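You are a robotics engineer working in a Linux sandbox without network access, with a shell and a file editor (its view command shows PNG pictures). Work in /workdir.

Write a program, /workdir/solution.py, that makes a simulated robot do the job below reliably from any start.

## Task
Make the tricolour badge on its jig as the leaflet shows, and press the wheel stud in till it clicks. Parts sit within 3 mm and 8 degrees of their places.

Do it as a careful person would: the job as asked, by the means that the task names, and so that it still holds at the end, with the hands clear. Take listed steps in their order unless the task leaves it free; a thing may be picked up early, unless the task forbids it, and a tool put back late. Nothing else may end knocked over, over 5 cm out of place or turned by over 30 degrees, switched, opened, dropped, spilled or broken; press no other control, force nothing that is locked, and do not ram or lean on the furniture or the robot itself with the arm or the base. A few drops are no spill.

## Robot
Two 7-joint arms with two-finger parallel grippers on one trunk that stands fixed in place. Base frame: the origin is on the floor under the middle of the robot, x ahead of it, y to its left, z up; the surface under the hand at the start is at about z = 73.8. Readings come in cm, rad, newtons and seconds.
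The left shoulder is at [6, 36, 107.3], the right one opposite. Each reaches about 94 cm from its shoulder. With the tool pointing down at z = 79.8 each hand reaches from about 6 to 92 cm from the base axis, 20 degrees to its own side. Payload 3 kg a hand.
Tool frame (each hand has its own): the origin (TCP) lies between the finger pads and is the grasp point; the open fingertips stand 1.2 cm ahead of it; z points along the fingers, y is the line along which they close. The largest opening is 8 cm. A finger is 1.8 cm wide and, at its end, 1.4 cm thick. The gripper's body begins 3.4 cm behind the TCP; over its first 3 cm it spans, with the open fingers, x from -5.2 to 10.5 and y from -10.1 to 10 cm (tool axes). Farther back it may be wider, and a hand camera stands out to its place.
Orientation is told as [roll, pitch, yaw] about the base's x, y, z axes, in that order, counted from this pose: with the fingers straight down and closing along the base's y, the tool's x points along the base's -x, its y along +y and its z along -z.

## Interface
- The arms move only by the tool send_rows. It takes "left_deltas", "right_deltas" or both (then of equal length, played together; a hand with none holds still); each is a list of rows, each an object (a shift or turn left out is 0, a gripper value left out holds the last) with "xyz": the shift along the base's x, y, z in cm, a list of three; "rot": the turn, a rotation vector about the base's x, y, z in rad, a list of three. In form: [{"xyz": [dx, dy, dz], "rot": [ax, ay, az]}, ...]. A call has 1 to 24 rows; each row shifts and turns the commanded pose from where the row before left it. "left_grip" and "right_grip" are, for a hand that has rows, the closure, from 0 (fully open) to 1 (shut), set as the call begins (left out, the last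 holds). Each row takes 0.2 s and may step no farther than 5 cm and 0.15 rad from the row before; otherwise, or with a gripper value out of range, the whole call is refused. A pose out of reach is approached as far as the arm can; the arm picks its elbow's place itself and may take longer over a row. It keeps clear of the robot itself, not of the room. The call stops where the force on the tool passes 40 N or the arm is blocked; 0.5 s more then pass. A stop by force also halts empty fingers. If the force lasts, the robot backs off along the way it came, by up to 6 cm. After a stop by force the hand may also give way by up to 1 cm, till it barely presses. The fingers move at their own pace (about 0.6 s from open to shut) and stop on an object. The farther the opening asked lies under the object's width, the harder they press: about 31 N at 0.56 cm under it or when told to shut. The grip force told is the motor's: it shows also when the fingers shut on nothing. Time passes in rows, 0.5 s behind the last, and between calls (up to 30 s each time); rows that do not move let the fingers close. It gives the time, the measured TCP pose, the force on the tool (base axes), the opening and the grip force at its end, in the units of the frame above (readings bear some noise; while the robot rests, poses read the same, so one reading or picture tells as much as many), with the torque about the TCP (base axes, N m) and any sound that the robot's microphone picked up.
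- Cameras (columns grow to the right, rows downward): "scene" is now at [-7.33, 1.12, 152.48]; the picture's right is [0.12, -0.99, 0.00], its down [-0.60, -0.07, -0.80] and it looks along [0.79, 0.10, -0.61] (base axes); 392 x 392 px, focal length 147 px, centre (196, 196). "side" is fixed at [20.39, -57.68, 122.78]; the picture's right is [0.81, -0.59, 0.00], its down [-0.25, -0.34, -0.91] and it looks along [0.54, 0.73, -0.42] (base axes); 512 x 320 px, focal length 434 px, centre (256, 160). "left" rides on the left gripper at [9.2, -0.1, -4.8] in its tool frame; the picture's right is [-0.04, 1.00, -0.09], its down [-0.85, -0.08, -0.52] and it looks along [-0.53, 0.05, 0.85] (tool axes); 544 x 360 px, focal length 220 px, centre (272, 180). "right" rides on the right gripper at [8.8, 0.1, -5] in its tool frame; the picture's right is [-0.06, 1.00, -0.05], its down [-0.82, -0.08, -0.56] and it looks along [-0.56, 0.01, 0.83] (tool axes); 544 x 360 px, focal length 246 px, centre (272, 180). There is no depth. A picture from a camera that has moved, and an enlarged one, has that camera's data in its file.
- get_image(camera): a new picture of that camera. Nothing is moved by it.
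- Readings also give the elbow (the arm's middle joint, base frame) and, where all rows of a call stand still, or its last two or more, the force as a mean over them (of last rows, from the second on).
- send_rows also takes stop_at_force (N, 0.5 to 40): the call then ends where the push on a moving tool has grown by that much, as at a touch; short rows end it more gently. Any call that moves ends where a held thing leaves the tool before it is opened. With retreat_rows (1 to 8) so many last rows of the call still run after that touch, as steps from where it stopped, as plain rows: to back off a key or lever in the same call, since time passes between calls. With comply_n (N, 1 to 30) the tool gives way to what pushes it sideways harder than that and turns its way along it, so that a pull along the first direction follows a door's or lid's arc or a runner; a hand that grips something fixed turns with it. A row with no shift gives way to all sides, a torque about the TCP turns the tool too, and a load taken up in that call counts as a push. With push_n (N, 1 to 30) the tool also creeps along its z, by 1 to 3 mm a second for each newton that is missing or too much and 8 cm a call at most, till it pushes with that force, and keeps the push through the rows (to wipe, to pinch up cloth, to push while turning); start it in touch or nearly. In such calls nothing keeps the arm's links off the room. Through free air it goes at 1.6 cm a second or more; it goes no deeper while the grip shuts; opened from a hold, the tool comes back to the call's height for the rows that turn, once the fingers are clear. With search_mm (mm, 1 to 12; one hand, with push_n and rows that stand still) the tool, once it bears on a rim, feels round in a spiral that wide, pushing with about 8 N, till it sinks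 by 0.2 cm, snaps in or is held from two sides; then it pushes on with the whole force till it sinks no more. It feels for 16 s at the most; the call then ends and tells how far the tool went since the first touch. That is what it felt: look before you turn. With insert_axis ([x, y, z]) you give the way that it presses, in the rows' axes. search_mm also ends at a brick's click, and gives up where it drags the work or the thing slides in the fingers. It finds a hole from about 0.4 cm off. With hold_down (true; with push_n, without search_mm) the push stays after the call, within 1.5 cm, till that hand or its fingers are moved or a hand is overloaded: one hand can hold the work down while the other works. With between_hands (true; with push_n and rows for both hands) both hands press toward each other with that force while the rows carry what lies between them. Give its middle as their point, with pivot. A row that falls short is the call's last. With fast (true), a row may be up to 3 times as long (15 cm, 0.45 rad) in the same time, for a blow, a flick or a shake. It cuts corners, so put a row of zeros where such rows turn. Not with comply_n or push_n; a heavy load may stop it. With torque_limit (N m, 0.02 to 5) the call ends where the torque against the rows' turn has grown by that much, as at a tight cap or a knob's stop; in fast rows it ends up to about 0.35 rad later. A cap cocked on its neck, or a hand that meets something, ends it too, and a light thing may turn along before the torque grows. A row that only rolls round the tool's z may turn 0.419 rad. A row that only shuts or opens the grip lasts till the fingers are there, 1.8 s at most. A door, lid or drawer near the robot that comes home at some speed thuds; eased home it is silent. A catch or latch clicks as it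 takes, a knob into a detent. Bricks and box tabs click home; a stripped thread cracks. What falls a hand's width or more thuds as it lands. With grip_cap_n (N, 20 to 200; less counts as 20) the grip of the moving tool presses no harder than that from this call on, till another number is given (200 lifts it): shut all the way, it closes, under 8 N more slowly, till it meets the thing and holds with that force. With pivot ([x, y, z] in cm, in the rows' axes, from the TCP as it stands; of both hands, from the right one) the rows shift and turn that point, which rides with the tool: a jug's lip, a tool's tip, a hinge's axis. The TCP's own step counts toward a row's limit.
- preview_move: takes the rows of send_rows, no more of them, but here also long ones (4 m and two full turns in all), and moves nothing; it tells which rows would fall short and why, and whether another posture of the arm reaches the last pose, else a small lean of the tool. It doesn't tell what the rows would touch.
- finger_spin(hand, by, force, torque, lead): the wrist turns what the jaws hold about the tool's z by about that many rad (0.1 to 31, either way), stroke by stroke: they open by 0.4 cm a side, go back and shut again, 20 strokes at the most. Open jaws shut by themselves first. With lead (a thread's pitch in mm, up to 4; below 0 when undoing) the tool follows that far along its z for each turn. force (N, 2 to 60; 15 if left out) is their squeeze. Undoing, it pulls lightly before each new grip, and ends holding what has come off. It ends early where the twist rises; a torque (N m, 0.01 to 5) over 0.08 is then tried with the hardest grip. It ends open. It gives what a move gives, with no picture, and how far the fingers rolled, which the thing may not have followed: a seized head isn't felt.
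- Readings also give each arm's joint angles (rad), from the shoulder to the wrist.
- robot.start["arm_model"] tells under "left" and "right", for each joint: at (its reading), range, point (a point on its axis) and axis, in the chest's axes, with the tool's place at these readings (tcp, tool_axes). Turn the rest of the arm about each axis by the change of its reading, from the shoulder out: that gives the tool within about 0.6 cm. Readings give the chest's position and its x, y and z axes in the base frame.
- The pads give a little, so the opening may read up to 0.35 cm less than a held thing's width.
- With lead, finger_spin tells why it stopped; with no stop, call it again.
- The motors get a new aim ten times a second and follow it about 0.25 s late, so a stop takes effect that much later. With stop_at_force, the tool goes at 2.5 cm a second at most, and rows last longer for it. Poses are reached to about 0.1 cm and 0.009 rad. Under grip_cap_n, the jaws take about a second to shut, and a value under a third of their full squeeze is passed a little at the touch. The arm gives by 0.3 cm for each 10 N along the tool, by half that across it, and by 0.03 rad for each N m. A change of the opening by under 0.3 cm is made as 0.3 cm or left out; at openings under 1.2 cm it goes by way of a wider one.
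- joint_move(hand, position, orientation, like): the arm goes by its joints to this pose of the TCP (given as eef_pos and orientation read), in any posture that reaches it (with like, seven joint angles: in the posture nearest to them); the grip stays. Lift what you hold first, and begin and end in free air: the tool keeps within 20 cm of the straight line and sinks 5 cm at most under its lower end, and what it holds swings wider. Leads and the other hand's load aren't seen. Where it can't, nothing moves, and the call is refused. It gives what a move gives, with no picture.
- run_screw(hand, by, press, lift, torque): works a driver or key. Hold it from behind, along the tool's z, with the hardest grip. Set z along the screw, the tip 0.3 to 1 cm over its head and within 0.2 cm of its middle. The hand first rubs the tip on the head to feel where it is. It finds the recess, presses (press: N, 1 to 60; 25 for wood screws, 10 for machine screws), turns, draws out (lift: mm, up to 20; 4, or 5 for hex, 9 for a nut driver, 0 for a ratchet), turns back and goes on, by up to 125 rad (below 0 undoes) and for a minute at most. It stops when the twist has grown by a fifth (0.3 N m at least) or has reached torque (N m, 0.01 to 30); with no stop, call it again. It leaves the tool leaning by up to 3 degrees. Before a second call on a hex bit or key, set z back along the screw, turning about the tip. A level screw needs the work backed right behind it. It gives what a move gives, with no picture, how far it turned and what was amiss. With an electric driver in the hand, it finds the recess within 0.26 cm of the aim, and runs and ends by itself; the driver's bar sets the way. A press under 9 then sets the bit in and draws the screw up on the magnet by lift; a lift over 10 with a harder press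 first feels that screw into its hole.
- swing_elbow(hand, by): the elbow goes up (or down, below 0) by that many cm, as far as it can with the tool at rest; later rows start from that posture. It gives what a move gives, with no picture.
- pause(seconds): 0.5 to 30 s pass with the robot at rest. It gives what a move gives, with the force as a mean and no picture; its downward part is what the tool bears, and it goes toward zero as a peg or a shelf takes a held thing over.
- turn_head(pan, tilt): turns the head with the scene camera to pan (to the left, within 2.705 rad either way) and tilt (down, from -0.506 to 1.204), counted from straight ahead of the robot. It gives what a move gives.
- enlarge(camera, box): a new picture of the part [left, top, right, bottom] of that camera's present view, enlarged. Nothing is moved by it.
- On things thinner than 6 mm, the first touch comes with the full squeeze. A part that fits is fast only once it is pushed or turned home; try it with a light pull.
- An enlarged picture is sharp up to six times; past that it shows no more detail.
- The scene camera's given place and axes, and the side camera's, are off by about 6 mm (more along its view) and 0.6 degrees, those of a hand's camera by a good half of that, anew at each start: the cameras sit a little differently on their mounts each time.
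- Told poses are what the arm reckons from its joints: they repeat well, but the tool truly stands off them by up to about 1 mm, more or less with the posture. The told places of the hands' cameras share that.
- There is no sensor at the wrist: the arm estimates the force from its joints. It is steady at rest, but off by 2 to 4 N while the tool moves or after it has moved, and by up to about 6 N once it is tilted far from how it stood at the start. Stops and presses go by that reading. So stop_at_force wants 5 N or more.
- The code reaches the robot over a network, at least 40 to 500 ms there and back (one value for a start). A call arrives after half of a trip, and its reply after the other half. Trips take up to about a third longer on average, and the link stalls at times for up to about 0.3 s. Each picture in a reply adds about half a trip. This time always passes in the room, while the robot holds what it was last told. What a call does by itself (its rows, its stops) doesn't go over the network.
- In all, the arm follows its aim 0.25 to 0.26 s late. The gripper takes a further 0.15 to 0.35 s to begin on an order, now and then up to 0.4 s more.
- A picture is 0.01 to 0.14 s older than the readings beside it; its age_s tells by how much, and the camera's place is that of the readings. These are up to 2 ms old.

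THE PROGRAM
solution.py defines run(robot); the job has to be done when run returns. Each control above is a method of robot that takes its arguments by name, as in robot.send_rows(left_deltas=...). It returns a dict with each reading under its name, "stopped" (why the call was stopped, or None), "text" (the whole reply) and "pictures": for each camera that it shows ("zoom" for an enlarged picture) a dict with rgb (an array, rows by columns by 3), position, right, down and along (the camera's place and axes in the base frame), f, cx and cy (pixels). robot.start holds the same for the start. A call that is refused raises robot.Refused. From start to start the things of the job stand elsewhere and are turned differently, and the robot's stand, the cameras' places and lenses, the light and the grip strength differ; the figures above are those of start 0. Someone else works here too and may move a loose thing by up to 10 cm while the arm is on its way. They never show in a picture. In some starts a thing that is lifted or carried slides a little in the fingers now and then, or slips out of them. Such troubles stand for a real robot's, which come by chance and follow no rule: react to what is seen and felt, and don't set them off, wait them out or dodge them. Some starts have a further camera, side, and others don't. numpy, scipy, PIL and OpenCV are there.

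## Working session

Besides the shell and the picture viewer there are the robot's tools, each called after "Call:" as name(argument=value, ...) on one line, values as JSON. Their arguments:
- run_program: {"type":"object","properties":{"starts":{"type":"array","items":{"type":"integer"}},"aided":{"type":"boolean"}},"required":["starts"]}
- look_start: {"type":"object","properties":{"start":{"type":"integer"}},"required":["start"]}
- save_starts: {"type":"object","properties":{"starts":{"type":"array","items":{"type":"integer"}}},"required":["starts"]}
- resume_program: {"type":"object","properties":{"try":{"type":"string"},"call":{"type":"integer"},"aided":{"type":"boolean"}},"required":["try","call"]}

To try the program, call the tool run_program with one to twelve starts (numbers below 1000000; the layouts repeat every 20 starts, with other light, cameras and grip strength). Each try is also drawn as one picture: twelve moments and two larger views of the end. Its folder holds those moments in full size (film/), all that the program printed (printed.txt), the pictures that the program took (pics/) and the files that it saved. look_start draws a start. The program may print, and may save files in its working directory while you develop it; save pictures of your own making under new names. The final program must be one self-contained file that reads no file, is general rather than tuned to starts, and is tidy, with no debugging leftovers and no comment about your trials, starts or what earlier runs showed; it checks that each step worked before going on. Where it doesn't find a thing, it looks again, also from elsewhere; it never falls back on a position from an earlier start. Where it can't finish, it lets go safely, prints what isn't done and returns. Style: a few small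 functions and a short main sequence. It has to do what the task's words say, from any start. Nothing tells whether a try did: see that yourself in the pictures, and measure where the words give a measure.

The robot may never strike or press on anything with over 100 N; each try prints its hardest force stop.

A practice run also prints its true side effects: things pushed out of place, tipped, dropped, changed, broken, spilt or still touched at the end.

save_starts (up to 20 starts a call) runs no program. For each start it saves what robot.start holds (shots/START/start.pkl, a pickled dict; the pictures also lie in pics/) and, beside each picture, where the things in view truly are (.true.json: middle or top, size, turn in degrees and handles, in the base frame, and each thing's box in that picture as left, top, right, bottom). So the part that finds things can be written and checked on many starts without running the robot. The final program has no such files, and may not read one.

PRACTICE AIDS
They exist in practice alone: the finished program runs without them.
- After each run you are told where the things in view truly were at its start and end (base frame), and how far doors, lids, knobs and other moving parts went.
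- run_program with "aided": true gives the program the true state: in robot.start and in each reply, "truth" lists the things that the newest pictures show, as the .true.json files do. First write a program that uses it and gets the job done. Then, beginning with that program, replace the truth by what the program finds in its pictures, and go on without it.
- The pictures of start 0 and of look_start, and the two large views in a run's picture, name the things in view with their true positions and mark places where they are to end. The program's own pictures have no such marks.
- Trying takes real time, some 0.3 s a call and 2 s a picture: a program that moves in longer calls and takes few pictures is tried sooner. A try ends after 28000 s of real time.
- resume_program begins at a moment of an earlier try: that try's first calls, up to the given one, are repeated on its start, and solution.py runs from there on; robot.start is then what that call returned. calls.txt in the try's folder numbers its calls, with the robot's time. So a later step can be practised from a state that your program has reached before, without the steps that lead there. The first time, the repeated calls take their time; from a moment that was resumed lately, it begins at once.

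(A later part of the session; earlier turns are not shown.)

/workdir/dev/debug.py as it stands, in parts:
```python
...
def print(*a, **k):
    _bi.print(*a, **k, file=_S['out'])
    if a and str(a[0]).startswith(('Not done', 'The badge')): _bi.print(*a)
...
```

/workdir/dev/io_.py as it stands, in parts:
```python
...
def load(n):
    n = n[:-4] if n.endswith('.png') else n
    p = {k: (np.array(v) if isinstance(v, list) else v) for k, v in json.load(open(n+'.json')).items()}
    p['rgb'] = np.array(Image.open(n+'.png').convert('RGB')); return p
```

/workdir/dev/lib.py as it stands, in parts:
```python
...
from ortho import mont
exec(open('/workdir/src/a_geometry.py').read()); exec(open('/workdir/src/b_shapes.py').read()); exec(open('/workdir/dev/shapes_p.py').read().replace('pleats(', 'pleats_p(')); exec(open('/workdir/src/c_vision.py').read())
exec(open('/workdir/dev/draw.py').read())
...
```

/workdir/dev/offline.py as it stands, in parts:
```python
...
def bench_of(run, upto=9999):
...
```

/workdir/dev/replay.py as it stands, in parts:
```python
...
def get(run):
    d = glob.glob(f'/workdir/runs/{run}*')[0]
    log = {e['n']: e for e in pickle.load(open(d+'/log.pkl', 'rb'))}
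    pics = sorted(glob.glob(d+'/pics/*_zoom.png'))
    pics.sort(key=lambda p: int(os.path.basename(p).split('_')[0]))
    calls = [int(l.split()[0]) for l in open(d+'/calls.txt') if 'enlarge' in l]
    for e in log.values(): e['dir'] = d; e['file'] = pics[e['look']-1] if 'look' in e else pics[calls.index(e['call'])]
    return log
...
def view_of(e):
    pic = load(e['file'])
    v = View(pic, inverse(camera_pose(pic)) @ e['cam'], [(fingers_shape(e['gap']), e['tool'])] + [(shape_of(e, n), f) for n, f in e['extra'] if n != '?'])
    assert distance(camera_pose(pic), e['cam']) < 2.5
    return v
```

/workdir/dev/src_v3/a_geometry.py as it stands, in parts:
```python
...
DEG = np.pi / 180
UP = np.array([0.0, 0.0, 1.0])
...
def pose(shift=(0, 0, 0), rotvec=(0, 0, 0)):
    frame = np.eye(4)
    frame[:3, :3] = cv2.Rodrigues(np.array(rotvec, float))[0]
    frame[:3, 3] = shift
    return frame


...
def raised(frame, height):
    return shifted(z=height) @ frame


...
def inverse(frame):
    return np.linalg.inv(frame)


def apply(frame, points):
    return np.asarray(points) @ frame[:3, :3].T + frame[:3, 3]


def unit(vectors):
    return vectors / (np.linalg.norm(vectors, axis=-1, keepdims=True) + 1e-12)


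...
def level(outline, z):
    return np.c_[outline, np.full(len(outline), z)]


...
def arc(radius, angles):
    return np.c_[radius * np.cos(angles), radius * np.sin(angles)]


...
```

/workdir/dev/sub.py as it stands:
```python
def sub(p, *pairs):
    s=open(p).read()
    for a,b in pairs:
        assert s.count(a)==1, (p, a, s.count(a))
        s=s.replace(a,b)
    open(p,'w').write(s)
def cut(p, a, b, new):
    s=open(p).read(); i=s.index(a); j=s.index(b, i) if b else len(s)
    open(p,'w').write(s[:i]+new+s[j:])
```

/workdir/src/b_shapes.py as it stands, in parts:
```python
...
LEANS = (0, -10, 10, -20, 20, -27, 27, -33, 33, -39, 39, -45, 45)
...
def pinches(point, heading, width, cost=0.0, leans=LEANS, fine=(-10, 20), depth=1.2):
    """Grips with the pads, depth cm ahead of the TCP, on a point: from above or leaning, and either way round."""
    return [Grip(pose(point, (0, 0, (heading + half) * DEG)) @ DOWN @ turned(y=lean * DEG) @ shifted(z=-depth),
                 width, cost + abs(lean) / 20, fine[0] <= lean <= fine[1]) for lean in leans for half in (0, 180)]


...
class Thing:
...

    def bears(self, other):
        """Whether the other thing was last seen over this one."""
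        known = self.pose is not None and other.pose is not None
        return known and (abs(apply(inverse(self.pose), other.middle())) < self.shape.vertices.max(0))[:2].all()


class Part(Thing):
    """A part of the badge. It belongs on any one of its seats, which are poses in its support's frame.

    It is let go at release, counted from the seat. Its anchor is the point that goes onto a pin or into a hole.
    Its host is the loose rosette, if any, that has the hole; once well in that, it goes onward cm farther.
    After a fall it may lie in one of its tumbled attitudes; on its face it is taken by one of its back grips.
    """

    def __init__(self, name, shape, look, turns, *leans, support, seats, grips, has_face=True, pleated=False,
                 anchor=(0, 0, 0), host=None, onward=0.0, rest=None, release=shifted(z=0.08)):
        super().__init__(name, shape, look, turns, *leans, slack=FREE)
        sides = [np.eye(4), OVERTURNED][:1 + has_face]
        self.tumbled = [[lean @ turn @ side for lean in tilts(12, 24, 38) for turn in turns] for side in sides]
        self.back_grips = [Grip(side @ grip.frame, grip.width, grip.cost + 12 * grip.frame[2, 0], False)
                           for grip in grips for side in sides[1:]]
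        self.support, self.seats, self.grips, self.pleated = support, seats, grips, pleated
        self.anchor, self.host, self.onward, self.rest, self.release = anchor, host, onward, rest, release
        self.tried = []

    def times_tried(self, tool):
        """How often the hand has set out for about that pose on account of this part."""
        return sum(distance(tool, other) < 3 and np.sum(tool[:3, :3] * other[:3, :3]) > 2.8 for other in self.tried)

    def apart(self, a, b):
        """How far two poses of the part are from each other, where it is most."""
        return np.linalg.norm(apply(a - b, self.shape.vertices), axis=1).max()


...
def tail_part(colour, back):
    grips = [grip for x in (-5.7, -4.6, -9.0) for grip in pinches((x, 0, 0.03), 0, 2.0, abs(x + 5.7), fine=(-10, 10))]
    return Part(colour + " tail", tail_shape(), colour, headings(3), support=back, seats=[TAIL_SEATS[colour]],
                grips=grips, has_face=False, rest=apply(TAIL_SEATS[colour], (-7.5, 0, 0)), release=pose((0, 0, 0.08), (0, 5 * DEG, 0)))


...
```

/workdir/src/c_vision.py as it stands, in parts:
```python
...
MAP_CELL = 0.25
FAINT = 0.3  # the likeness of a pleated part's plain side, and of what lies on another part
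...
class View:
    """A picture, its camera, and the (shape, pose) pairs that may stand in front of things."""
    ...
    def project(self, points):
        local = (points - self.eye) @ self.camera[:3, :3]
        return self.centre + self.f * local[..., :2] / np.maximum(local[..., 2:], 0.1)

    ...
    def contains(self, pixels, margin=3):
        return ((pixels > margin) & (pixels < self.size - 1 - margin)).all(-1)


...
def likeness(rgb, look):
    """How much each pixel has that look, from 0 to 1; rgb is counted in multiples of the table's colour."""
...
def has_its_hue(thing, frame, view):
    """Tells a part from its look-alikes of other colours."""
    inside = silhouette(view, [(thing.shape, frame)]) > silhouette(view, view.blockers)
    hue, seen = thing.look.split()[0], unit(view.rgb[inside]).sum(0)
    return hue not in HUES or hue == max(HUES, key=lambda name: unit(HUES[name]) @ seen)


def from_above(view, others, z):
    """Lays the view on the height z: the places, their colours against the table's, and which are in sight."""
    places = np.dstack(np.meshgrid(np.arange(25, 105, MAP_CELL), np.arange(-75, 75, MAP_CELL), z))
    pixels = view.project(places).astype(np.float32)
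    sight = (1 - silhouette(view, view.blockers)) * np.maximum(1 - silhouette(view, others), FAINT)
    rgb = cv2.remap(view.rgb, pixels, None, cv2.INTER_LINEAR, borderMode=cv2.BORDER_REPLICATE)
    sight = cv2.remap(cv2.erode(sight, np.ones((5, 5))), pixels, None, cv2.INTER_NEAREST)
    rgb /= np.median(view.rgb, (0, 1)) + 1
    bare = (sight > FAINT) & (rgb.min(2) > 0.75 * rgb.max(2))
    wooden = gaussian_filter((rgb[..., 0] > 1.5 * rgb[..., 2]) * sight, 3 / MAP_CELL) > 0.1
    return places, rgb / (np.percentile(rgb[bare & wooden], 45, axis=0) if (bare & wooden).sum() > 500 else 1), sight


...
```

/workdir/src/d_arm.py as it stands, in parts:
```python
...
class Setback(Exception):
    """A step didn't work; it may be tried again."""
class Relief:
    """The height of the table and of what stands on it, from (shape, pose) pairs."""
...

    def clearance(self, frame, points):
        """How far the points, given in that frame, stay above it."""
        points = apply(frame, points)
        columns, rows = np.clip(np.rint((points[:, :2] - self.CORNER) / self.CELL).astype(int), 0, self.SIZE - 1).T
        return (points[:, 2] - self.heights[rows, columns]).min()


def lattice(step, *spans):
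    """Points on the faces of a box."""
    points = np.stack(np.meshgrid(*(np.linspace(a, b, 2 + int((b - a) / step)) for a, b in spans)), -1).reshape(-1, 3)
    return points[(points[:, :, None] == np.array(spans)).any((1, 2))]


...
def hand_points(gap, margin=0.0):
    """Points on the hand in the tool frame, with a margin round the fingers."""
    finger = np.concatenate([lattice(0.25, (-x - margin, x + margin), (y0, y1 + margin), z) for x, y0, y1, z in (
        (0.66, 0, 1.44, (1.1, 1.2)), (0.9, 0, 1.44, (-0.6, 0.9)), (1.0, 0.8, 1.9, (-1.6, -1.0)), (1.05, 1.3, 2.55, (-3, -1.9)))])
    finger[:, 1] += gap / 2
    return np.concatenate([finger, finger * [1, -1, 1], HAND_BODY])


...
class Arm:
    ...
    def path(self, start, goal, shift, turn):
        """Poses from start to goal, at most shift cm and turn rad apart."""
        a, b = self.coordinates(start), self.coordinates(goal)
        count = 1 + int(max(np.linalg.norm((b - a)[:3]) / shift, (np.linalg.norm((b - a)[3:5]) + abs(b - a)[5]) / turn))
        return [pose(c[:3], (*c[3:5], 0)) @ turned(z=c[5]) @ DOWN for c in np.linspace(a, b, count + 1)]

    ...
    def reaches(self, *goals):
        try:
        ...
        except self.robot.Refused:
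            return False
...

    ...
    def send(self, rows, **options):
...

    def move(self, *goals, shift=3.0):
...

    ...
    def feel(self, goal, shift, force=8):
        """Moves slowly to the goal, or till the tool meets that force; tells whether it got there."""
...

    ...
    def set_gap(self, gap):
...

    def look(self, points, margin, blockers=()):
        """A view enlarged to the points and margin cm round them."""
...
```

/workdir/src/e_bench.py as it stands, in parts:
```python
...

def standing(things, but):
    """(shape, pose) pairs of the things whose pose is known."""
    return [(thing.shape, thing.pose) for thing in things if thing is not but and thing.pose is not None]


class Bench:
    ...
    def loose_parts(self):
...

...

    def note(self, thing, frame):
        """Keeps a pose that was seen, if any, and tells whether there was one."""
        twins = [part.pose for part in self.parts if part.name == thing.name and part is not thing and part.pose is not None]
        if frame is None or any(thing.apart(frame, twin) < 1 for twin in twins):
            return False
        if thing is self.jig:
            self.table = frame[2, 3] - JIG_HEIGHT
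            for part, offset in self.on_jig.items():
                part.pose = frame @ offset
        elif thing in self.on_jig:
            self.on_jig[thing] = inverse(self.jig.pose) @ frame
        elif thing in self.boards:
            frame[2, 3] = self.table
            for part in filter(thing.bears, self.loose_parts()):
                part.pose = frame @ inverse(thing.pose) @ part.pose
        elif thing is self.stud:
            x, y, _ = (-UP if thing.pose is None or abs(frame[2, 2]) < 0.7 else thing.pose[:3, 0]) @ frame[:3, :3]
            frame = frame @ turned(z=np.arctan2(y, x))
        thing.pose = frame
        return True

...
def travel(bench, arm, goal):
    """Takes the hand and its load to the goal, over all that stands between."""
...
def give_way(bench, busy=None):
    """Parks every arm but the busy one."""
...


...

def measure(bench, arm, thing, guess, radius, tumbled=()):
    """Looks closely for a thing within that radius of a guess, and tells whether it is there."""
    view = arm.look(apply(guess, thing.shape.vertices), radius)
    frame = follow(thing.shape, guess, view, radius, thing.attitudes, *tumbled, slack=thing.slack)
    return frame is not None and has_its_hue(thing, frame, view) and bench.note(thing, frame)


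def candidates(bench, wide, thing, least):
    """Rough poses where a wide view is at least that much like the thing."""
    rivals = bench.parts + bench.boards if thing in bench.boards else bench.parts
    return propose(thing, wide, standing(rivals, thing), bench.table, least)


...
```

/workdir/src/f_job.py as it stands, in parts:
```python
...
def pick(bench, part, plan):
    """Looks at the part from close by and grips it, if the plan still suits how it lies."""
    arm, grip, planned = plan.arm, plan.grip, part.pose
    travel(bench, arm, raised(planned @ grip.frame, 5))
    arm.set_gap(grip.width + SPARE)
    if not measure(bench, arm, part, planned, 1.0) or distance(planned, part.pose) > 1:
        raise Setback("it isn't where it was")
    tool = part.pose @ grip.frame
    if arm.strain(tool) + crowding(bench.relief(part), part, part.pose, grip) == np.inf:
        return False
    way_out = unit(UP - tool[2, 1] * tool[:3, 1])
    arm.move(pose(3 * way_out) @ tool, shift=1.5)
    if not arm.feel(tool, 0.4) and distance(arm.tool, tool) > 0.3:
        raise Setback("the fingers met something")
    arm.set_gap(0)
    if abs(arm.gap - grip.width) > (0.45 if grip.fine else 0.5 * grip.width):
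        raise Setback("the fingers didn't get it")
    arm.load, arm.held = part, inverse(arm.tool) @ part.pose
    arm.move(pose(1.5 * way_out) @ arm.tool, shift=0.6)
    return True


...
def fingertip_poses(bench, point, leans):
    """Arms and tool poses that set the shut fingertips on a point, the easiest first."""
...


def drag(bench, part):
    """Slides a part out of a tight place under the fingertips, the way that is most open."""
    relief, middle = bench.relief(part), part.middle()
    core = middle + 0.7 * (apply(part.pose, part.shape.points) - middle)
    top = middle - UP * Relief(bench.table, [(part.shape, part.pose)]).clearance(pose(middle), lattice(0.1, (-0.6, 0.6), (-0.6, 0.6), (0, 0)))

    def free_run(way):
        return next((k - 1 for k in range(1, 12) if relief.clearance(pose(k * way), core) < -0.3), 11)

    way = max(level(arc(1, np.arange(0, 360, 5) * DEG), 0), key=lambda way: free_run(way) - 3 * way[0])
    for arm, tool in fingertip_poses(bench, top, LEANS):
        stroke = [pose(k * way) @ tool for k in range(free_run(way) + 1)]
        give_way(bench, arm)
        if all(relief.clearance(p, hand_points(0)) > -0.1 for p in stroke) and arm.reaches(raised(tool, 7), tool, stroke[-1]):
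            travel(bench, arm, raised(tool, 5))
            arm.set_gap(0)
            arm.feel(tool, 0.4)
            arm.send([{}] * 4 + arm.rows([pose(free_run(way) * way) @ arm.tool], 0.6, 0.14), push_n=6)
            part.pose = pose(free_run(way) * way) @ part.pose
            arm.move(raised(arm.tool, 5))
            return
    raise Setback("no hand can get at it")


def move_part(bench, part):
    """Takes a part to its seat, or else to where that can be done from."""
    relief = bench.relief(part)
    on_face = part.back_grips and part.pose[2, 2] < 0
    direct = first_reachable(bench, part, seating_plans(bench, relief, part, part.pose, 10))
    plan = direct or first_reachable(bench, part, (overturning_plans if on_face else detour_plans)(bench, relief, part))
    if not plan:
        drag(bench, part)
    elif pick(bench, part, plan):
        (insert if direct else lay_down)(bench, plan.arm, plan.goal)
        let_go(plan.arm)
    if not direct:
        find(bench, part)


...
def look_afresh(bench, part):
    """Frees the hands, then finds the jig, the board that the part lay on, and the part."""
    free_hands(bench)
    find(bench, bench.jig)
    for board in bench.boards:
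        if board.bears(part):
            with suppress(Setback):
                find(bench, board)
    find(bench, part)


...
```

View /tmp/m.png

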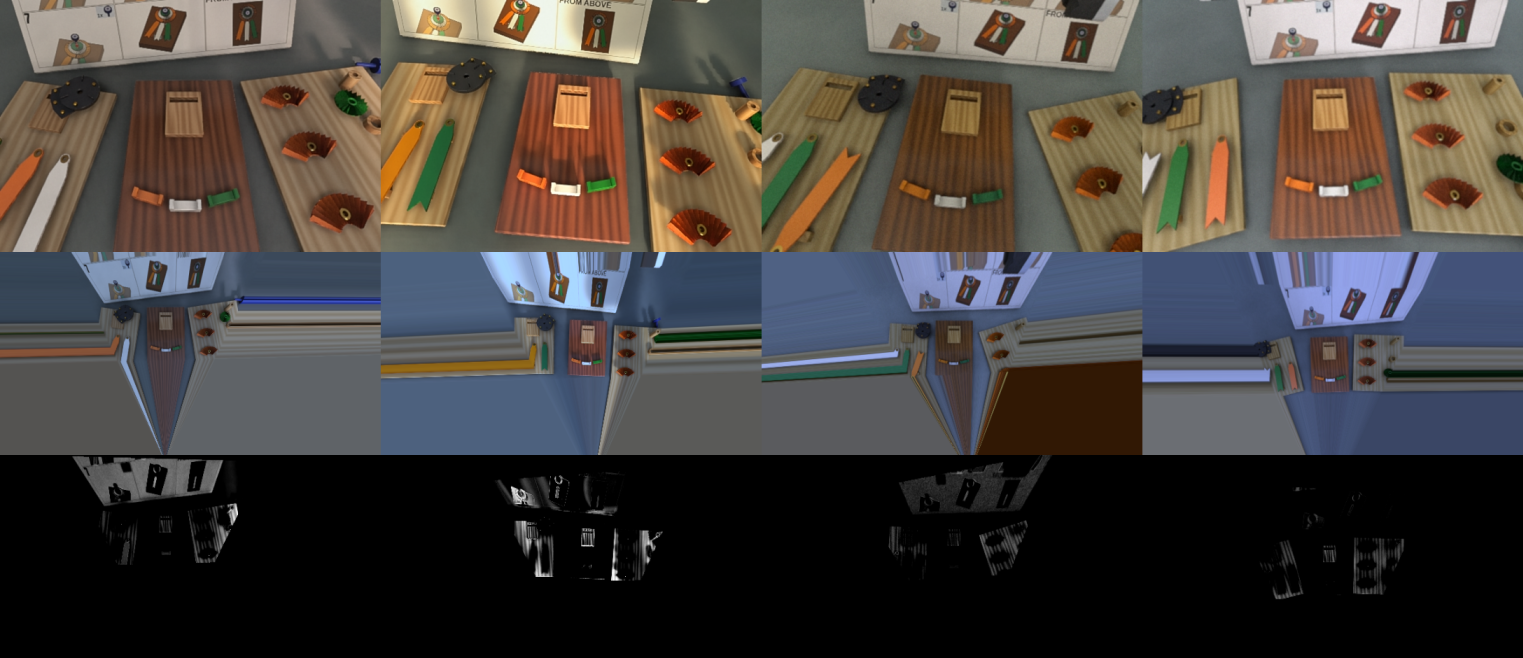

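```bash
cd /workdir && cat dev/prop.py; cat > /tmp/g.py <<'EOF'
exec(open('/workdir/dev/offline.py').read())
seen=set()
for d in sorted(glob.glob('/workdir/runs/01[1-9]*'))[::-1]:
    run=d.split('/')[-1]
    if run[3:] in seen or run[:3] in ('015','016') or not os.path.exists(d+'/log.pkl'): continue
    seen.add(run[3:]); L=get(run); J=L[1]['T']; line=run
    for arm in ('left','right'):
        e=next((e for e in L.values() if e['arm']==arm and 'board' in e['name']), None)
        if not e: continue
        v=view_of(e); T=e['T']; w=7.5 if 'tail' in e['name'] else 9.5
        def col(P):
            u=v.project(apply(T,P)); u=u[v.contains(u)].astype(int); return np.median(v.rgb[u[:,1],u[:,0]],0)
        t=col([(x,y,0) for x in (-12,12.5) for y in np.linspace(-w,w,20)]); wd=col([(-10,y,.95) for y in np.linspace(-w+1,w-1,20)])
        line+=f'  table {t[1]:.0f} r/b {t[0]/t[2]:.2f} min/max {t.min()/t.max():.2f} wood r/b {wd[0]/wd[2]:.2f}'
    print(line)
EOF
python /tmp/g.py
```

```text
exec(open('/workdir/dev/offline.py').read())
src=open('/workdir/src/c_vision.py').read(); src=src[src.index('def propose'):].replace('yield pose(places[row, column]) @ outlines[which[row, column]]','yield best.max(), pose(places[row, column]) @ outlines[which[row, column]]').replace('def propose','def propose2'); exec(src)
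def test(run):
    b,L=bench_of(run,0); out=''; arm=None
    for n,e in L.items():
        if 'survey' not in str(e['who']) and e['name']!='jig' or n>1 and 'pick' in str(e['who']): break
        if n==1 or e['name']!='jig' and e['arm']!=arm:
            v=wide_of(e); arm=e['arm'] if n>1 else None
            if n>1:
                side=-19 if arm=='right' else 19
                v.blockers.append((Shape([box(-30, 40, *sorted((0.2 * side, -4 * side)), -2, -1.9)], 9), pose(b.jig.middle())))
        if max(e['scores'])<FOUND: continue
        t=next(t for t in [b.jig,*b.boards,*b.parts] if t.name==e['name'] and t.pose is None)
        others=[(o.shape,o.pose) for o in b.parts if o.pose is not None]
        ps=list(itertools.islice(propose2(t,v,others,b.table,.1),6)); m=apply(e['T'],t.shape.middle)
        d=[np.linalg.norm(v.project(apply(g,t.shape.middle))-v.project(m))/v.scale(m) for s,g in ps]
        k=int(np.argmin(d)) if d else None
        out+=f" {t.name[:3]}"+(f"{ps[k][0]:.2f}".replace('0.','.')+(f'#{k}' if k and t.name!='fan' else '')+(f'({d[k]:.1f})' if d[k]>1.2 else '') if d else 'XX')
        b.note(t,e['T'].copy())
    print(run,out,flush=True)
from multiprocessing import Pool
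runs={d.split('start')[1]:os.path.basename(d) for d in sorted(glob.glob('/workdir/runs/*')) if os.path.exists(d+'/log.pkl') and os.path.basename(d)>sys.argv[1]}
Pool(2).map(test,list(runs.values()),1)
019_start27  table 90 r/b 0.98 min/max 0.87 wood r/b 2.01  table 79 r/b 0.99 min/max 0.92 wood r/b 2.06
019_start25  table 93 r/b 1.07 min/max 0.94 wood r/b 1.85  table 95 r/b 1.01 min/max 0.97 wood r/b 1.67
019_start23  table 76 r/b 1.14 min/max 0.84 wood r/b 2.03  table 74 r/b 1.04 min/max 0.91 wood r/b 1.81
019_start20  table 78 r/b 1.01 min/max 0.96 wood r/b 1.52  table 77 r/b 1.12 min/max 0.89 wood r/b 1.62
018_start39  table 78 r/b 1.03 min/max 0.92 wood r/b 2.07  table 66 r/b 1.07 min/max 0.90 wood r/b 2.18
018_start38  table 109 r/b 0.93 min/max 0.93 wood r/b 1.59  table 110 r/b 0.91 min/max 0.91 wood r/b 1.54
018_start37  table 137 r/b 0.92 min/max 0.91 wood r/b 1.45  table 144 r/b 0.95 min/max 0.93 wood r/b 1.51
018_start34  table 131 r/b 0.99 min/max 0.92 wood r/b 1.58  table 96 r/b 1.02 min/max 0.92 wood r/b 1.50
017_start36  table 109 r/b 0.90 min/max 0.90 wood r/b 1.49  table 110 r/b 0.90 min/max 0.90 wood r/b 1.46
017_start35  table 103 r/b 1.14 min/max 0.85 wood r/b 2.12  table 88 r/b 1.05 min/max 0.89 wood r/b 1.98
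017_start33  table 78 r/b 0.92 min/max 0.92 wood r/b 1.55  table 84 r/b 0.90 min/max 0.89 wood r/b 1.56
017_start31  table 126 r/b 0.95 min/max 0.94 wood r/b 1.68
017_start28  table 102 r/b 1.04 min/max 0.92 wood r/b 1.77  table 116 r/b 1.00 min/max 0.94 wood r/b 1.66
014_start32  table 104 r/b 0.93 min/max 0.93 wood r/b 1.62  table 83 r/b 0.94 min/max 0.92 wood r/b 1.71
014_start30  table 91 r/b 0.95 min/max 0.92 wood r/b 1.91  table 68 r/b 0.98 min/max 0.93 wood r/b 1.90
014_start29  table 114 r/b 0.98 min/max 0.93 wood r/b 1.70  table 118 r/b 0.99 min/max 0.96 wood r/b 1.70
014_start26  table 104 r/b 0.93 min/max 0.85 wood r/b 1.59  table 107 r/b 1.02 min/max 0.89 wood r/b 1.63
012_start21  table 116 r/b 0.94 min/max 0.94 wood r/b 1.76  table 117 r/b 1.01 min/max 0.97 wood r/b 1.69
011_start24  table 118 r/b 1.06 min/max 0.90 wood r/b 1.69  table 95 r/b 1.07 min/max 0.89 wood r/b 1.75
011_start22  table 136 r/b 0.98 min/max 0.88 wood r/b 1.66  table 115 r/b 1.01 min/max 0.89 wood r/b 0.99
```

```bash
cd /workdir && cat > /tmp/e.py <<'EOF'
exec(open('dev/sub.py').read())
cut('src/c_vision.py', '    rgb /= np.median(view.rgb', '\n\ndef propose', '''    by_wood = gaussian_filter((rgb[..., 0] > 1.4 * rgb[..., 2]) * sight, 3 / MAP_CELL) > 0.1
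    bare = by_wood & (sight > FAINT) & (rgb.min(2) > 0.77 * rgb.max(2))
    table = np.percentile(rgb[bare] if bare.sum() > 500 else view.rgb.reshape(-1, 3), 45, axis=0)
    return places, rgb / (table + 1), sight
''')
cut('src/d_arm.py', '    def clearance', '\n\ndef lattice', '''    def under(self, points):
        columns, rows = np.clip(np.rint((points[:, :2] - self.CORNER) / self.CELL).astype(int), 0, self.SIZE - 1).T
        return self.heights[rows, columns]

    def clearance(self, frame, points):
        """How far the points, given in that frame, stay above it."""
        points = apply(frame, points)
        return (points[:, 2] - self.under(points)).min()
''')
sub('src/e_bench.py', ('''    return frame is not None and has_its_hue(thing, frame, view) and bench.note(thing, frame)
''', '''    if frame is None or not has_its_hue(thing, frame, view):
        return False
    return bench.note(thing, surfaced(bench, thing, frame, view) if thing in bench.parts else frame)
'''),
('''def measure(''', '''def surfaced(bench, part, frame, view):
    """A part that seems sunk into the table or a board is really that much nearer along the line of sight."""
    points = apply(frame, part.shape.vertices)
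    lowest = points[points[:, 2].argmin()]
    sunk = Relief(bench.table, standing([bench.jig, *bench.boards])).under(points).min() - lowest[2]
    return pose(np.clip(sunk, 0, 1) * (view.eye - lowest) / (view.eye - lowest)[2]) @ frame


def measure('''),
('def standing(things, but):', 'def standing(things, but=None):'),
('''        twins = [part.pose for part in self.parts if part.name == thing.name and part is not thing and part.pose is not None]
        if frame is None or any(thing.apart(frame, twin) < 1 for twin in twins):
            return False
''', '''        if frame is None or self.is_taken(thing, frame):
            return False
'''),
('''    def note(self''', '''    def is_taken(self, thing, frame):
        """Whether a look-alike of the thing is known to be at that pose."""
        if thing in self.boards:
            return any(other.spans(frame) for other in (self.jig, *self.boards) if other is not thing)
        twins = standing([part for part in self.parts if part.name == thing.name], thing)
        return any(thing.apart(frame, twin) < 1 for _, twin in twins)

    def note(self'''),
('''            for part in filter(thing.bears, self.loose_parts()):
                part.pose = frame @ inverse(thing.pose) @ part.pose
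''', '''            for part in self.loose_parts():
                if thing.spans(part.pose):
                    part.pose = frame @ inverse(thing.pose) @ part.pose
'''),
("rivals = bench.parts + bench.boards if thing", "rivals = [bench.jig, *bench.boards] if thing"))
cut('src/b_shapes.py', '    def bears', '\n\nclass Part', '''    def spans(self, frame):
        """Whether that pose lies over this thing."""
        if self.pose is None or frame is None:
            return False
        corners, point = self.shape.vertices, (inverse(self.pose) @ frame)[:3, 3]
        return ((corners.min(0) < point) & (point < corners.max(0)))[:2].all()
''')
sub('src/f_job.py', ('board.bears(part)', 'board.spans(part.pose)'))
sub('src/b_shapes.py', ('''    grips = [grip for x in (-5.7, -4.6, -9.0) for grip in pinches((x, 0, 0.03), 0, 2.0, abs(x + 5.7), fine=(-10, 10))]
''', '''    grips = [grip for x in np.linspace(-9, -2.4, 7) for grip in pinches((x, 0, 0.03), 0, 2.0, abs(x + 5.7), fine=(-10, 10))]
'''))
EOF
python /tmp/e.py; sed -n 1,25p runs/019_start20/log.txt | grep "#" | cut -c1-150; python dev/prop.py 011; cat > /tmp/g.py <<'EOF'
exec(open('/workdir/dev/offline.py').read())
runs={d.split('start')[1]:os.path.basename(d) for d in sorted(glob.glob('/workdir/runs/*')) if os.path.exists(d+'/log.pkl') and os.path.basename(d)>'012'}
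print([len(bench_of(r,1)[0].scenery) for r in runs.values()])
EOF
python /tmp/g.py
```

```text
  #001 survey/find jig: [0.63] [76.89  9.81 78.13] tilt 0.0 yaw 0.4 d [ 0.23 -0.44  0.98]
  #002 run/survey rosette board: [0.18 0.59] [73.7  -9.57 74.82] tilt 0.0 yaw 9.0 d [0.45 0.18 0.54]
  #003 run/survey white tail: [0.08 0.15] NONE [90.66  6.43 74.43] tilt 15.3 yaw 105.2 d [ 2.41 11.14 -2.05]
  #004 run/survey white tail: [0.14 0.15] NONE [ 86.16 -53.66  74.56] tilt 12.2 yaw -66.9 d [  2.63 -12.46  -1.92]
  #005 run/survey white tail: [0.03 0.05] NONE [ 56.28 -24.14  79.75] tilt 1.7 yaw -9.4 d [ 6.78 -6.85  3.27]
  #006 run/survey orange tail: [0.11 0.18] NONE [73.88 -4.62 74.98] tilt 1.0 yaw 175.6 d [-5.37  4.84 -1.5 ]
  #007 run/survey fan: [0.39 0.48] [77.23 -4.14 76.58] tilt 0.0 yaw 8.9 d [0.03 0.22 0.29]
  #008 run/survey fan: [0.18 0.48] [70.49 -5.21 76.55] tilt 0.0 yaw 9.0 d [0.04 0.16 0.26]
  #009 run/survey fan: [0.23 0.46] [63.76 -6.26 76.49] tilt 0.0 yaw 9.0 d [0.06 0.11 0.21]
  #010 run/survey large rosette: [0.59] [ 65.51 -19.96  76.23] tilt 0.0 yaw 2.5 d [ 0.26  0.04 -0.33]
  #011 run/survey small rosette: [0.54] [ 78.6  -12.18  76.51] tilt 0.0 yaw 4.3 d [-0.15  0.07 -0.05]
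  #012 run/survey wheel stud: [0.53] [ 86.03 -18.97  75.59] tilt 89.7v yaw 0.5 d [ 1.15 -0.33 -1.04]
  #013 run/survey tail board: [0.13 0.33] NONE [71.31 28.63 74.17] tilt 0.2 yaw -8.9 d [ 0.81 -0.37 -0.46]
  #014 run/survey back: [0.56] [79.9  24.46 76.3 ] tilt 4.5 yaw -58.7 d [-0.17  0.01 -0.01]
  #015 run/survey green tail: [0.64] [72.73 33.23 76.35] tilt 0.0 yaw -9.5 d [ 0.43  0.45 -0.13]
  #016 run/survey white tail: [0.62] [70.75 23.85 76.41] tilt 0.0 yaw -8.8 d [ 0.21  0.57 -0.06]
  #017 run/survey orange tail: [0.52] [71.35 27.3  76.45] tilt 0.0 yaw -21.2 d [ 0.3  -0.73 -0.03]
  #018 survey/find tail board: [0.07 0.32] NONE [71.1  28.77 74.51] tilt 0.0 yaw -8.9 d [ 0.35  1.02 -0.13]
  #019 survey/find tail board: [0.23 0.35] [73.66  9.7  73.61] tilt 0.1 yaw -179.7 d [ 1.16  0.2  -1.03]
011_start24  jig.58 ros.77 fan.78 fan.76 fan.74 lar.64 sma.85 whe.69 tai.68 bac.69 gre.77 whi.92 ora.70
011_start22  jig.74 ros.73 fan.81 fan.79 fan.78 lar.62 sma.81 whe.55 tai.75 bac.67 gre.69 whi.83 ora.71
019_start20  jig.60 ros.70 fan.79 fan.79 fan.78 lar.48 sma.86 whe.81 bac.68 gre.72 whi.71 ora.77 tai.10#3(5.4)
012_start21  jig.80 ros.74 ora.48 fan.73 fan.72 fan.69 lar.62 sma.77 whe.76 tai.66 bac.47 gre.76 whi.82
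019_start23  jig.62 ros.74 fan.85 fan.85 fan.85 lar.59 sma.88 whe.82 tai.71 bac.46 gre.80 whi.84 ora.73
019_start25  jig.72 ros.73 fan.79 fan.77 fan.75 lar.63 sma.70 whe.63 tai.71 bac.69 gre.73 whi.82 ora.78
014_start26  jig.75 ros.74 fan.86 fan.85 fan.83 lar.63 sma.79 whe.73 tai.68 bac.68 gre.78 whi.74 ora.81
019_start27  jig.59 ros.70 fan.82 fan.81 fan.76 lar.73 sma.82 whe.59 tai.64 bac.60 gre.74 whi.80 ora.77
017_start28  jig.69 ros.77 fan.82 fan.82 fan.81 lar.75 sma.69 whe.72 tai.79 bac.63 gre.69 whi.88 ora.84
014_start29  jig.71 ros.74 fan.83 fan.81 fan.81 lar.72 sma.84 whe.72 tai.65 bac.60 gre.75 whi.80 ora.78
017_start31  jig.64 fan.41 fan.41 fan.37 lar.26#5(5.6) sma.56 whe.60 tai.76 bac.65 gre.71#1 whi.82 ora.63
014_start30  jig.64 ros.74 fan.86 fan.86 fan.84 lar.66 sma.84 whe.67 tai.68 bac.58 gre.73 whi.77 ora.73
014_start32  jig.79 ros.72 fan.90 fan.89 fan.88 lar.80 sma.87 whe.70 tai.71 bac.51 gre.75 whi.79 ora.84
017_start33  jig.77 ros.74 fan.86 fan.85 fan.81 lar.68 sma.86 whe.72 tai.65 bac.63 gre.72 whi.74 ora.82
018_start34  jig.77 ros.75 fan.82 fan.79 fan.79 lar.58 sma.67 whe.51 tai.70 bac.65 gre.70 whi.75 ora.77
017_start35  jig.64 ros.63 fan.80 fan.79 fan.78 lar.84 sma.80 whe.56 tai.61 bac.70 gre.78 whi.86 ora.79
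017_start36  jig.76 ros.72 fan.77 fan.76 fan.76 lar.77 sma.83 whe.69 tai.64 bac.69 gre.70 whi.83 ora.87
018_start37  jig.72 ros.77 fan.77 fan.75 fan.75 lar.67 sma.81 whe.77 tai.75 bac.72 gre.78 whi.78 ora.74
018_start38  jig.73 ros.75 fan.84 fan.82 fan.81 lar.70 sma.71 whe.74 tai.70 bac.76 gre.69 whi.83 ora.78
018_start39  jig.63 ros.69 fan.82 fan.81 fan.81 lar.77 sma.77 whe.47 tai.64 bac.64 gre.69 whi.77 ora.76
[1, 1, 1, 1, 1, 1, 0, 1, 1, 1, 1, 1, 1, 0, 1, 1, 1, 1]
```

```bash
cd /workdir && cat > /tmp/g.py <<'EOF'
exec(open('/workdir/dev/offline.py').read())
runs=list({d.split('start')[1]:os.path.basename(d) for d in sorted(glob.glob('/workdir/runs/*')) if os.path.exists(d+'/log.pkl') and os.path.basename(d)>'012'}.values())
ims=[]
for run in (runs[6], runs[13]):
    b, L = bench_of(run, 1); e = L[1]; print(run, e['name'], e['scores'])
    pics = sorted(glob.glob(e['dir']+'/pics/*_zoom.png'), key=lambda p: int(os.path.basename(p).split('_')[0]))
    v = View(load(pics[e['look']])); places, rgb, sight = from_above(v, [], b.table+.3)
    ims.append(np.vstack([v.rgb[::-1, ::-1], cv2.resize(np.dstack([255*likeness(rgb,'white')*sight]*3).transpose(1,0,2)[::-1, ::-1], (544, 290))]))
ims.append(np.pad(cv2.imread('runs/019_start20/o013.jpg')[..., ::-1], ((0,110),(0,0),(0,0))))
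cv2.imwrite('/tmp/m.png', cv2.resize(np.hstack(ims)[..., ::-1].astype('u1'), None, fx=.8, fy=.8, interpolation=cv2.INTER_AREA))
EOF
python /tmp/g.py; grep -h "board:" runs/01[89]*/log.txt | grep -o "[a-z]* board: \[[^]]*\]" | tr '\n' ' '
```

```text
017_start28 jig [np.float64(0.1457041267858961), np.float64(0.20256272270545958)]
017_start35 jig [np.float64(0.10075346747792706), np.float64(0.19867124938989197)]
rosette board: [0.49] tail board: [0.44 0.46] tail board: [0.52] rosette board: [0.07 0.11] rosette board: [0.57] rosette board: [0.52] rosette board: [0.46 0.59] tail board: [0.43 0.59] tail board: [0.52] rosette board: [0.57] tail board: [0.41 0.41] rosette board: [0.14 0.6 ] tail board: [0.26 0.56] rosette board: [0.18 0.59] tail board: [0.13 0.33] tail board: [0.07 0.32] tail board: [0.23 0.35] tail board: [0.34 0.32] tail board: [0.09 0.57] rosette board: [0.6] tail board: [0.56] rosette board: [0.53] tail board: [0.45 0.44] rosette board: [0.17 0.57] tail board: [0.13 0.57] tail board: [0.55] tail board: [0.58] tail board: [0.64] rosette board: [0.58] rosette board: [0.62] 
```

View /tmp/m.png

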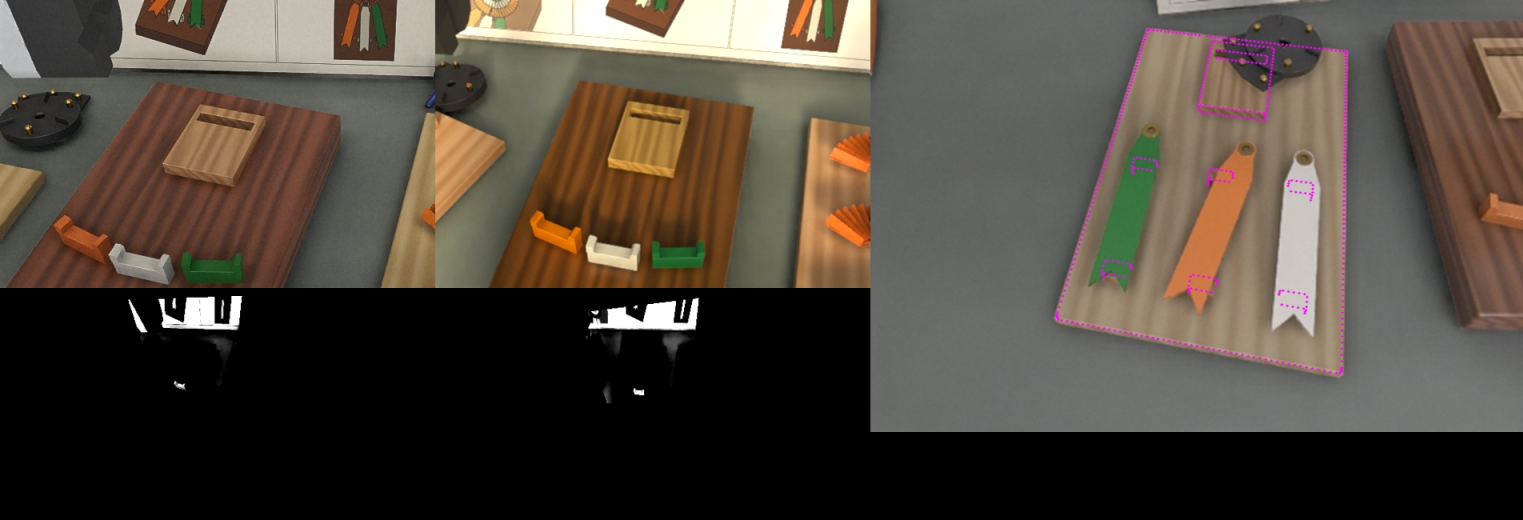

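```bash
cd /workdir && cat > /tmp/e.py <<'EOF'
exec(open('dev/sub.py').read())
sub('src/e_bench.py', ('''    view = arm.look(apply(guess, thing.shape.vertices), radius)
''', '''    view = arm.look(apply(guess, thing.shape.vertices), radius, standing(bench.parts if thing in bench.boards else []))
'''),
("rivals = [bench.jig, *bench.boards] if thing in bench.boards else bench.parts", "rivals = bench.parts if thing in bench.parts else [bench.jig, *bench.boards]"))
cut('src/f_job.py', 'def drag(', 'def move_part', '''def way_out(relief, part):
    """The longest straight slide that is open to a part, by preference toward the robot."""
    middle = part.middle()
    core = middle + 0.7 * (apply(part.pose, part.shape.points) - middle)
    least = min(relief.clearance(np.eye(4), core), 0) - 0.3

    def slide(way):
        return way * next((k - 0.5 for k in range(1, 12) if relief.clearance(pose(k * way), core) < least), 11)

    return max(map(slide, level(arc(1, np.arange(0, 360, 5) * DEG), 0)), key=lambda way: np.linalg.norm(way) - 0.4 * way[0])


def drag(bench, part):
    """Slides a part out of a tight place under the fingertips."""
    relief, own = bench.relief(part), Relief(bench.table, standing([part]))
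    slide, fingertips = pose(way_out(relief, part)), lattice(0.1, (-0.6, 0.6), (-0.6, 0.6), (0, 0))
    for share in (0, -0.5, 0.5):
        point = apply(part.pose, part.shape.middle + [share * part.shape.radius, 0, 0])
        for arm, tool in fingertip_poses(bench, point - UP * own.clearance(pose(point), fingertips), LEANS):
            if any(relief.clearance(p, hand_points(0)) < -0.1 for p in arm.path(tool, slide @ tool, 1, 1)):
                continue
            give_way(bench, arm)
            if arm.reaches(raised(tool, 7), tool, slide @ tool):
                travel(bench, arm, raised(tool, 5))
                arm.set_gap(0)
                arm.feel(tool, 0.4)
                arm.send([{}] * 4 + arm.rows([slide @ arm.tool], 0.6, 0.14), push_n=6)
                part.pose = slide @ part.pose
                arm.move(raised(arm.tool, 5))
                return
    raise Setback("no hand can get at it")


''')
sub('src/f_job.py', ('''    way_out = unit(UP - tool[2, 1] * tool[:3, 1])
    arm.move(pose(3 * way_out) @ tool, shift=1.5)
''', '''    upward = unit(UP - tool[2, 1] * tool[:3, 1])
    arm.move(pose(3 * upward) @ tool, shift=1.5)
'''), ('pose(1.5 * way_out)', 'pose(1.5 * upward)'))
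EOF
python /tmp/e.py; ./build.sh dev drop
```

```text
(no output)
```

Call:
run_program(starts=[20,23,25,22])

```text
start 20: the program ran to its end; ended at 1797 s after 860 calls; force stops 1, the hardest at 40 N; side effects: none; picture: runs/020_start20/film.png
truly, at the start (base frame, cm): badge back middle [79.6, 25.0, 76.8], turned -149.0 degrees; badge tail middle [66.9, 29.0, 76.7], turned -111.0 degrees; badge tail middle [66.0, 24.6, 76.7], turned -99.0 degrees; badge tail middle [68.0, 34.0, 76.7], turned -100.0 degrees; pleated fan middle [66.0, -5.9, 76.9], turned -81.0 degrees; pleated fan middle [72.7, -4.9, 76.9], turned -81.0 degrees; pleated fan middle [79.4, -3.8, 76.9], turned -81.0 degrees; large rosette middle [65.4, -20.0, 76.3], turned 54.0 degrees; small rosette middle [78.7, -12.2, 76.3], turned -122.0 degrees; wheel stud middle [85.5, -17.9, 76.0], turned -17.0 degrees; rosette board middle [73.6, -9.6, 76.6], turned -81.0 degrees; badge jig middle [71.7, 9.8, 76.9], turned -90.0 degrees; tail board middle [71.0, 28.7, 75.7], turned -99.0 degrees
truly, at the end (base frame, cm): badge back middle [76.3, 9.9, 78.6], turned -90.0 degrees; badge tail middle [69.3, 12.8, 78.7], turned -103.0 degrees; badge tail middle [68.8, 9.8, 78.7], turned -90.0 degrees; badge tail middle [69.4, 6.7, 78.7], turned -75.0 degrees; pleated fan middle [79.3, 9.9, 79.3], turned -90.0 degrees; pleated fan middle [75.7, 11.9, 79.3], turned 30.0 degrees; pleated fan middle [75.7, 7.8, 79.3], turned 150.0 degrees; large rosette middle [76.9, 9.9, 79.8], turned 52.0 degrees; small rosette middle [76.9, 9.9, 80.5], turned -54.0 degrees; wheel stud middle [76.9, 9.9, 80.2], turned -108.0 degrees; tail board middle [71.0, 28.7, 75.7], turned -99.0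 degrees
The badge is made and its stud has clicked in.

start 23: the program ran to its end; ended at 8507 s after 1712 calls; force stops 2, the hardest at 166 N; side effects: none; picture: runs/020_start23/film.png
truly, at the start (base frame, cm): badge back middle [75.9, 8.9, 75.8], turned 59.0 degrees; badge tail middle [62.9, 13.7, 76.0], turned -99.0 degrees; badge tail middle [63.2, 19.0, 76.0], turned -88.0 degrees; badge tail middle [63.2, 9.2, 76.0], turned -91.0 degrees; pleated fan middle [57.4, -20.5, 76.2], turned -94.0 degrees; pleated fan middle [64.2, -21.0, 76.2], turned -94.0 degrees; pleated fan middle [70.9, -21.5, 76.2], turned -94.0 degrees; large rosette middle [55.1, -33.9, 75.6], turned 35.0 degrees; small rosette middle [69.6, -33.4, 75.6], turned -92.0 degrees; wheel stud middle [75.9, -33.2, 74.9], turned -154.0 degrees; rosette board middle [64.0, -25.8, 75.9], turned -94.0 degrees; tail board middle [67.6, 14.0, 75.0], turned -91.0 degrees; badge jig middle [66.0, -6.6, 76.2], turned -93.0 degrees
truly, at the end (base frame, cm): badge back middle [70.5, -7.0, 77.9], turned -90.0 degrees; badge tail middle [63.6, -3.9, 78.0], turned -104.0 degrees; badge tail middle [63.0, -7.0, 78.0], turned -90.0 degrees; badge tail middle [63.7, -10.0, 78.0], turned -76.0 degrees; pleated fan middle [73.5, -7.0, 78.6], turned -90.0 degrees; pleated fan middle [46.8, -1.6, 75.7], turned -168.0 degrees; pleated fan middle [70.9, -21.5, 76.2], turned -94.0 degrees; large rosette middle [55.1, -33.9, 75.6], turned 35.0 degrees; small rosette middle [69.6, -33.4, 75.6], turned -92.0 degrees; wheel stud middle [75.9, -33.2, 74.9], turned -154.0 degrees; rosette board middle [64.0, -25.8, 75.9], turned -94.0 degrees; white t-shirt middle [68.5, -61.0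, 77.9], its own corners (two of the hem, then the upper outer ends) [[68.7, -54.8, 74.6], [68.9, -61.2, 74.6], [58.9, -64.6, 74.6], [76.4, -56.4, 74.6]], the middle of its top edge [67.8, -70.1, 74.8], 19% lying open
Not done: the fan isn't in its place.

start 25: the program ran to its end; ended at 330 s after 246 calls; force stops 0; side effects: none; picture: runs/020_start25/film.png
truly, at the start (base frame, cm): badge back middle [71.9, 15.3, 74.7], turned -101.0 degrees; badge tail middle [57.6, 25.4, 75.0], turned -92.0 degrees; badge tail middle [58.6, 15.8, 75.0], turned -87.0 degrees; badge tail middle [58.5, 20.7, 75.0], turned -86.0 degrees; pleated fan middle [52.2, -11.5, 75.2], turned -110.0 degrees; pleated fan middle [59.0, -11.5, 75.2], turned -120.0 degrees; pleated fan middle [65.8, -11.5, 75.2], turned -113.0 degrees; large rosette middle [52.8, -24.7, 74.7], turned 97.0 degrees; small rosette middle [62.2, -27.4, 73.8], turned -177.0 degrees; wheel stud middle [68.4, -23.2, 75.1], turned 127.0 degrees; rosette board middle [59.2, -16.3, 74.9], turned -90.0 degrees; tail board middle [62.6, 20.9, 73.9], turned -87.0 degrees; badge jig middle [62.2, 2.9, 75.2], turned -89.0 degrees; white t-shirt middle [65.2, -53.3, 76.9], its own corners (two of the hem, then the upper outer ends) [[65.3, -47.1, 73.6], [65.6, -53.4, 73.6], [55.7, -57.1, 73.6], [73.1, -48.5, 73.6]], the middle of its top edge [64.7, -62.3, 73.8], 19% lying open; laundry tray middle [64.6, -53.2, 75.8], turned -91.0 degrees; badge leaflet middle [89.4, 5.4, 86.3], turned -89.0 degrees
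truly, at the end (base frame, cm): badge back middle [66.7, 3.0, 76.9], turned -89.0 degrees; badge tail middle [57.6, 25.4, 75.0], turned -92.0 degrees; badge tail middle [58.8, 8.9, 75.9], turned -99.0 degrees; badge tail middle [59.9, -0.2, 76.9], turned -75.0 degrees; pleated fan middle [52.2, -11.5, 75.2], turned -110.0 degrees; pleated fan middle [59.0, -11.5, 75.2], turned -120.0 degrees; pleated fan middle [65.8, -11.5, 75.2], turned -113.0 degrees; large rosette middle [52.8, -24.7, 74.7], turned 97.0 degrees; small rosette middle [62.2, -27.4, 73.8], turned -177.0 degrees; wheel stud middle [68.4, -23.2, 75.1], turned 127.0 degrees; white t-shirt middle [65.2, -53.3, 76.9], its own corners (two of the hem, then the upper outer ends) [[65.3, -47.1, 73.6], [65.6, -53.4, 73.6], [55.7, -57.1, 73.6], [73.1, -48.5, 73.6]], the middle of its top edge [64.7, -62.3, 73.8], 19% lying open; laundry tray middle [64.6, -53.2, 75.8], turned -91.0 degrees; tail board middle [62.6, 20.9, 73.9], turned -87.0 degrees; rosette board middle [59.2, -16.3, 74.9], turned -90.0 degrees; flag middle [70.0, 55.9, 74.9], its own corners [[67.1, 48.3, 73.5], [64.2, 58.0, 73.1], [64.8, 64.6, 73.1], [79.6, 52.4, 73.2]], 36% lying open
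Not done: the white tail isn't in its place.

start 22: the program ran to its end; ended at 1538 s after 794 calls; force stops 0; side effects: none; picture: runs/020_start22/film.png
truly, at the start (base frame, cm): badge back middle [83.3, 26.1, 74.4], turned -84.0 degrees; badge tail middle [67.1, 12.0, 75.3], turned 97.0 degrees; badge tail middle [67.0, 21.8, 75.3], turned -92.0 degrees; badge tail middle [67.0, 16.9, 75.3], turned -81.0 degrees; pleated fan middle [66.6, -15.8, 75.5], turned -96.0 degrees; pleated fan middle [73.4, -16.5, 75.5], turned -96.0 degrees; pleated fan middle [80.1, -17.3, 75.5], turned -136.0 degrees; large rosette middle [62.2, -29.3, 74.9], turned -127.0 degrees; small rosette middle [73.9, -26.2, 75.3], turned -96.0 degrees; wheel stud middle [62.2, -18.7, 74.5], turned -147.0 degrees; tail board middle [71.7, 16.9, 74.2], turned -90.0 degrees; rosette board middle [73.0, -21.3, 75.2], turned -96.0 degrees; badge jig middle [70.7, -0.5, 75.5], turned -96.0 degrees
truly, at the end (base frame, cm): badge back middle [75.1, -1.1, 77.2], turned -95.0 degrees; badge tail middle [68.6, 2.6, 77.2], turned -110.0 degrees; badge tail middle [67.7, -0.4, 77.2], turned -95.0 degrees; badge tail middle [68.0, -3.4, 77.2], turned -82.0 degrees; pleated fan middle [74.8, 1.0, 77.9], turned 25.0 degrees; pleated fan middle [78.2, -1.3, 77.9], turned -95.0 degrees; pleated fan middle [74.4, -3.1, 77.9], turned 148.0 degrees; large rosette middle [75.9, -1.1, 78.3], turned -122.0 degrees; small rosette middle [75.8, -1.1, 79.0], turned 178.0 degrees; wheel stud middle [75.8, -1.1, 78.8], turned 15.0 degrees; tail board middle [62.6, 16.7, 74.2], turned -93.0 degrees
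The badge is made and its stud has clicked in.
```

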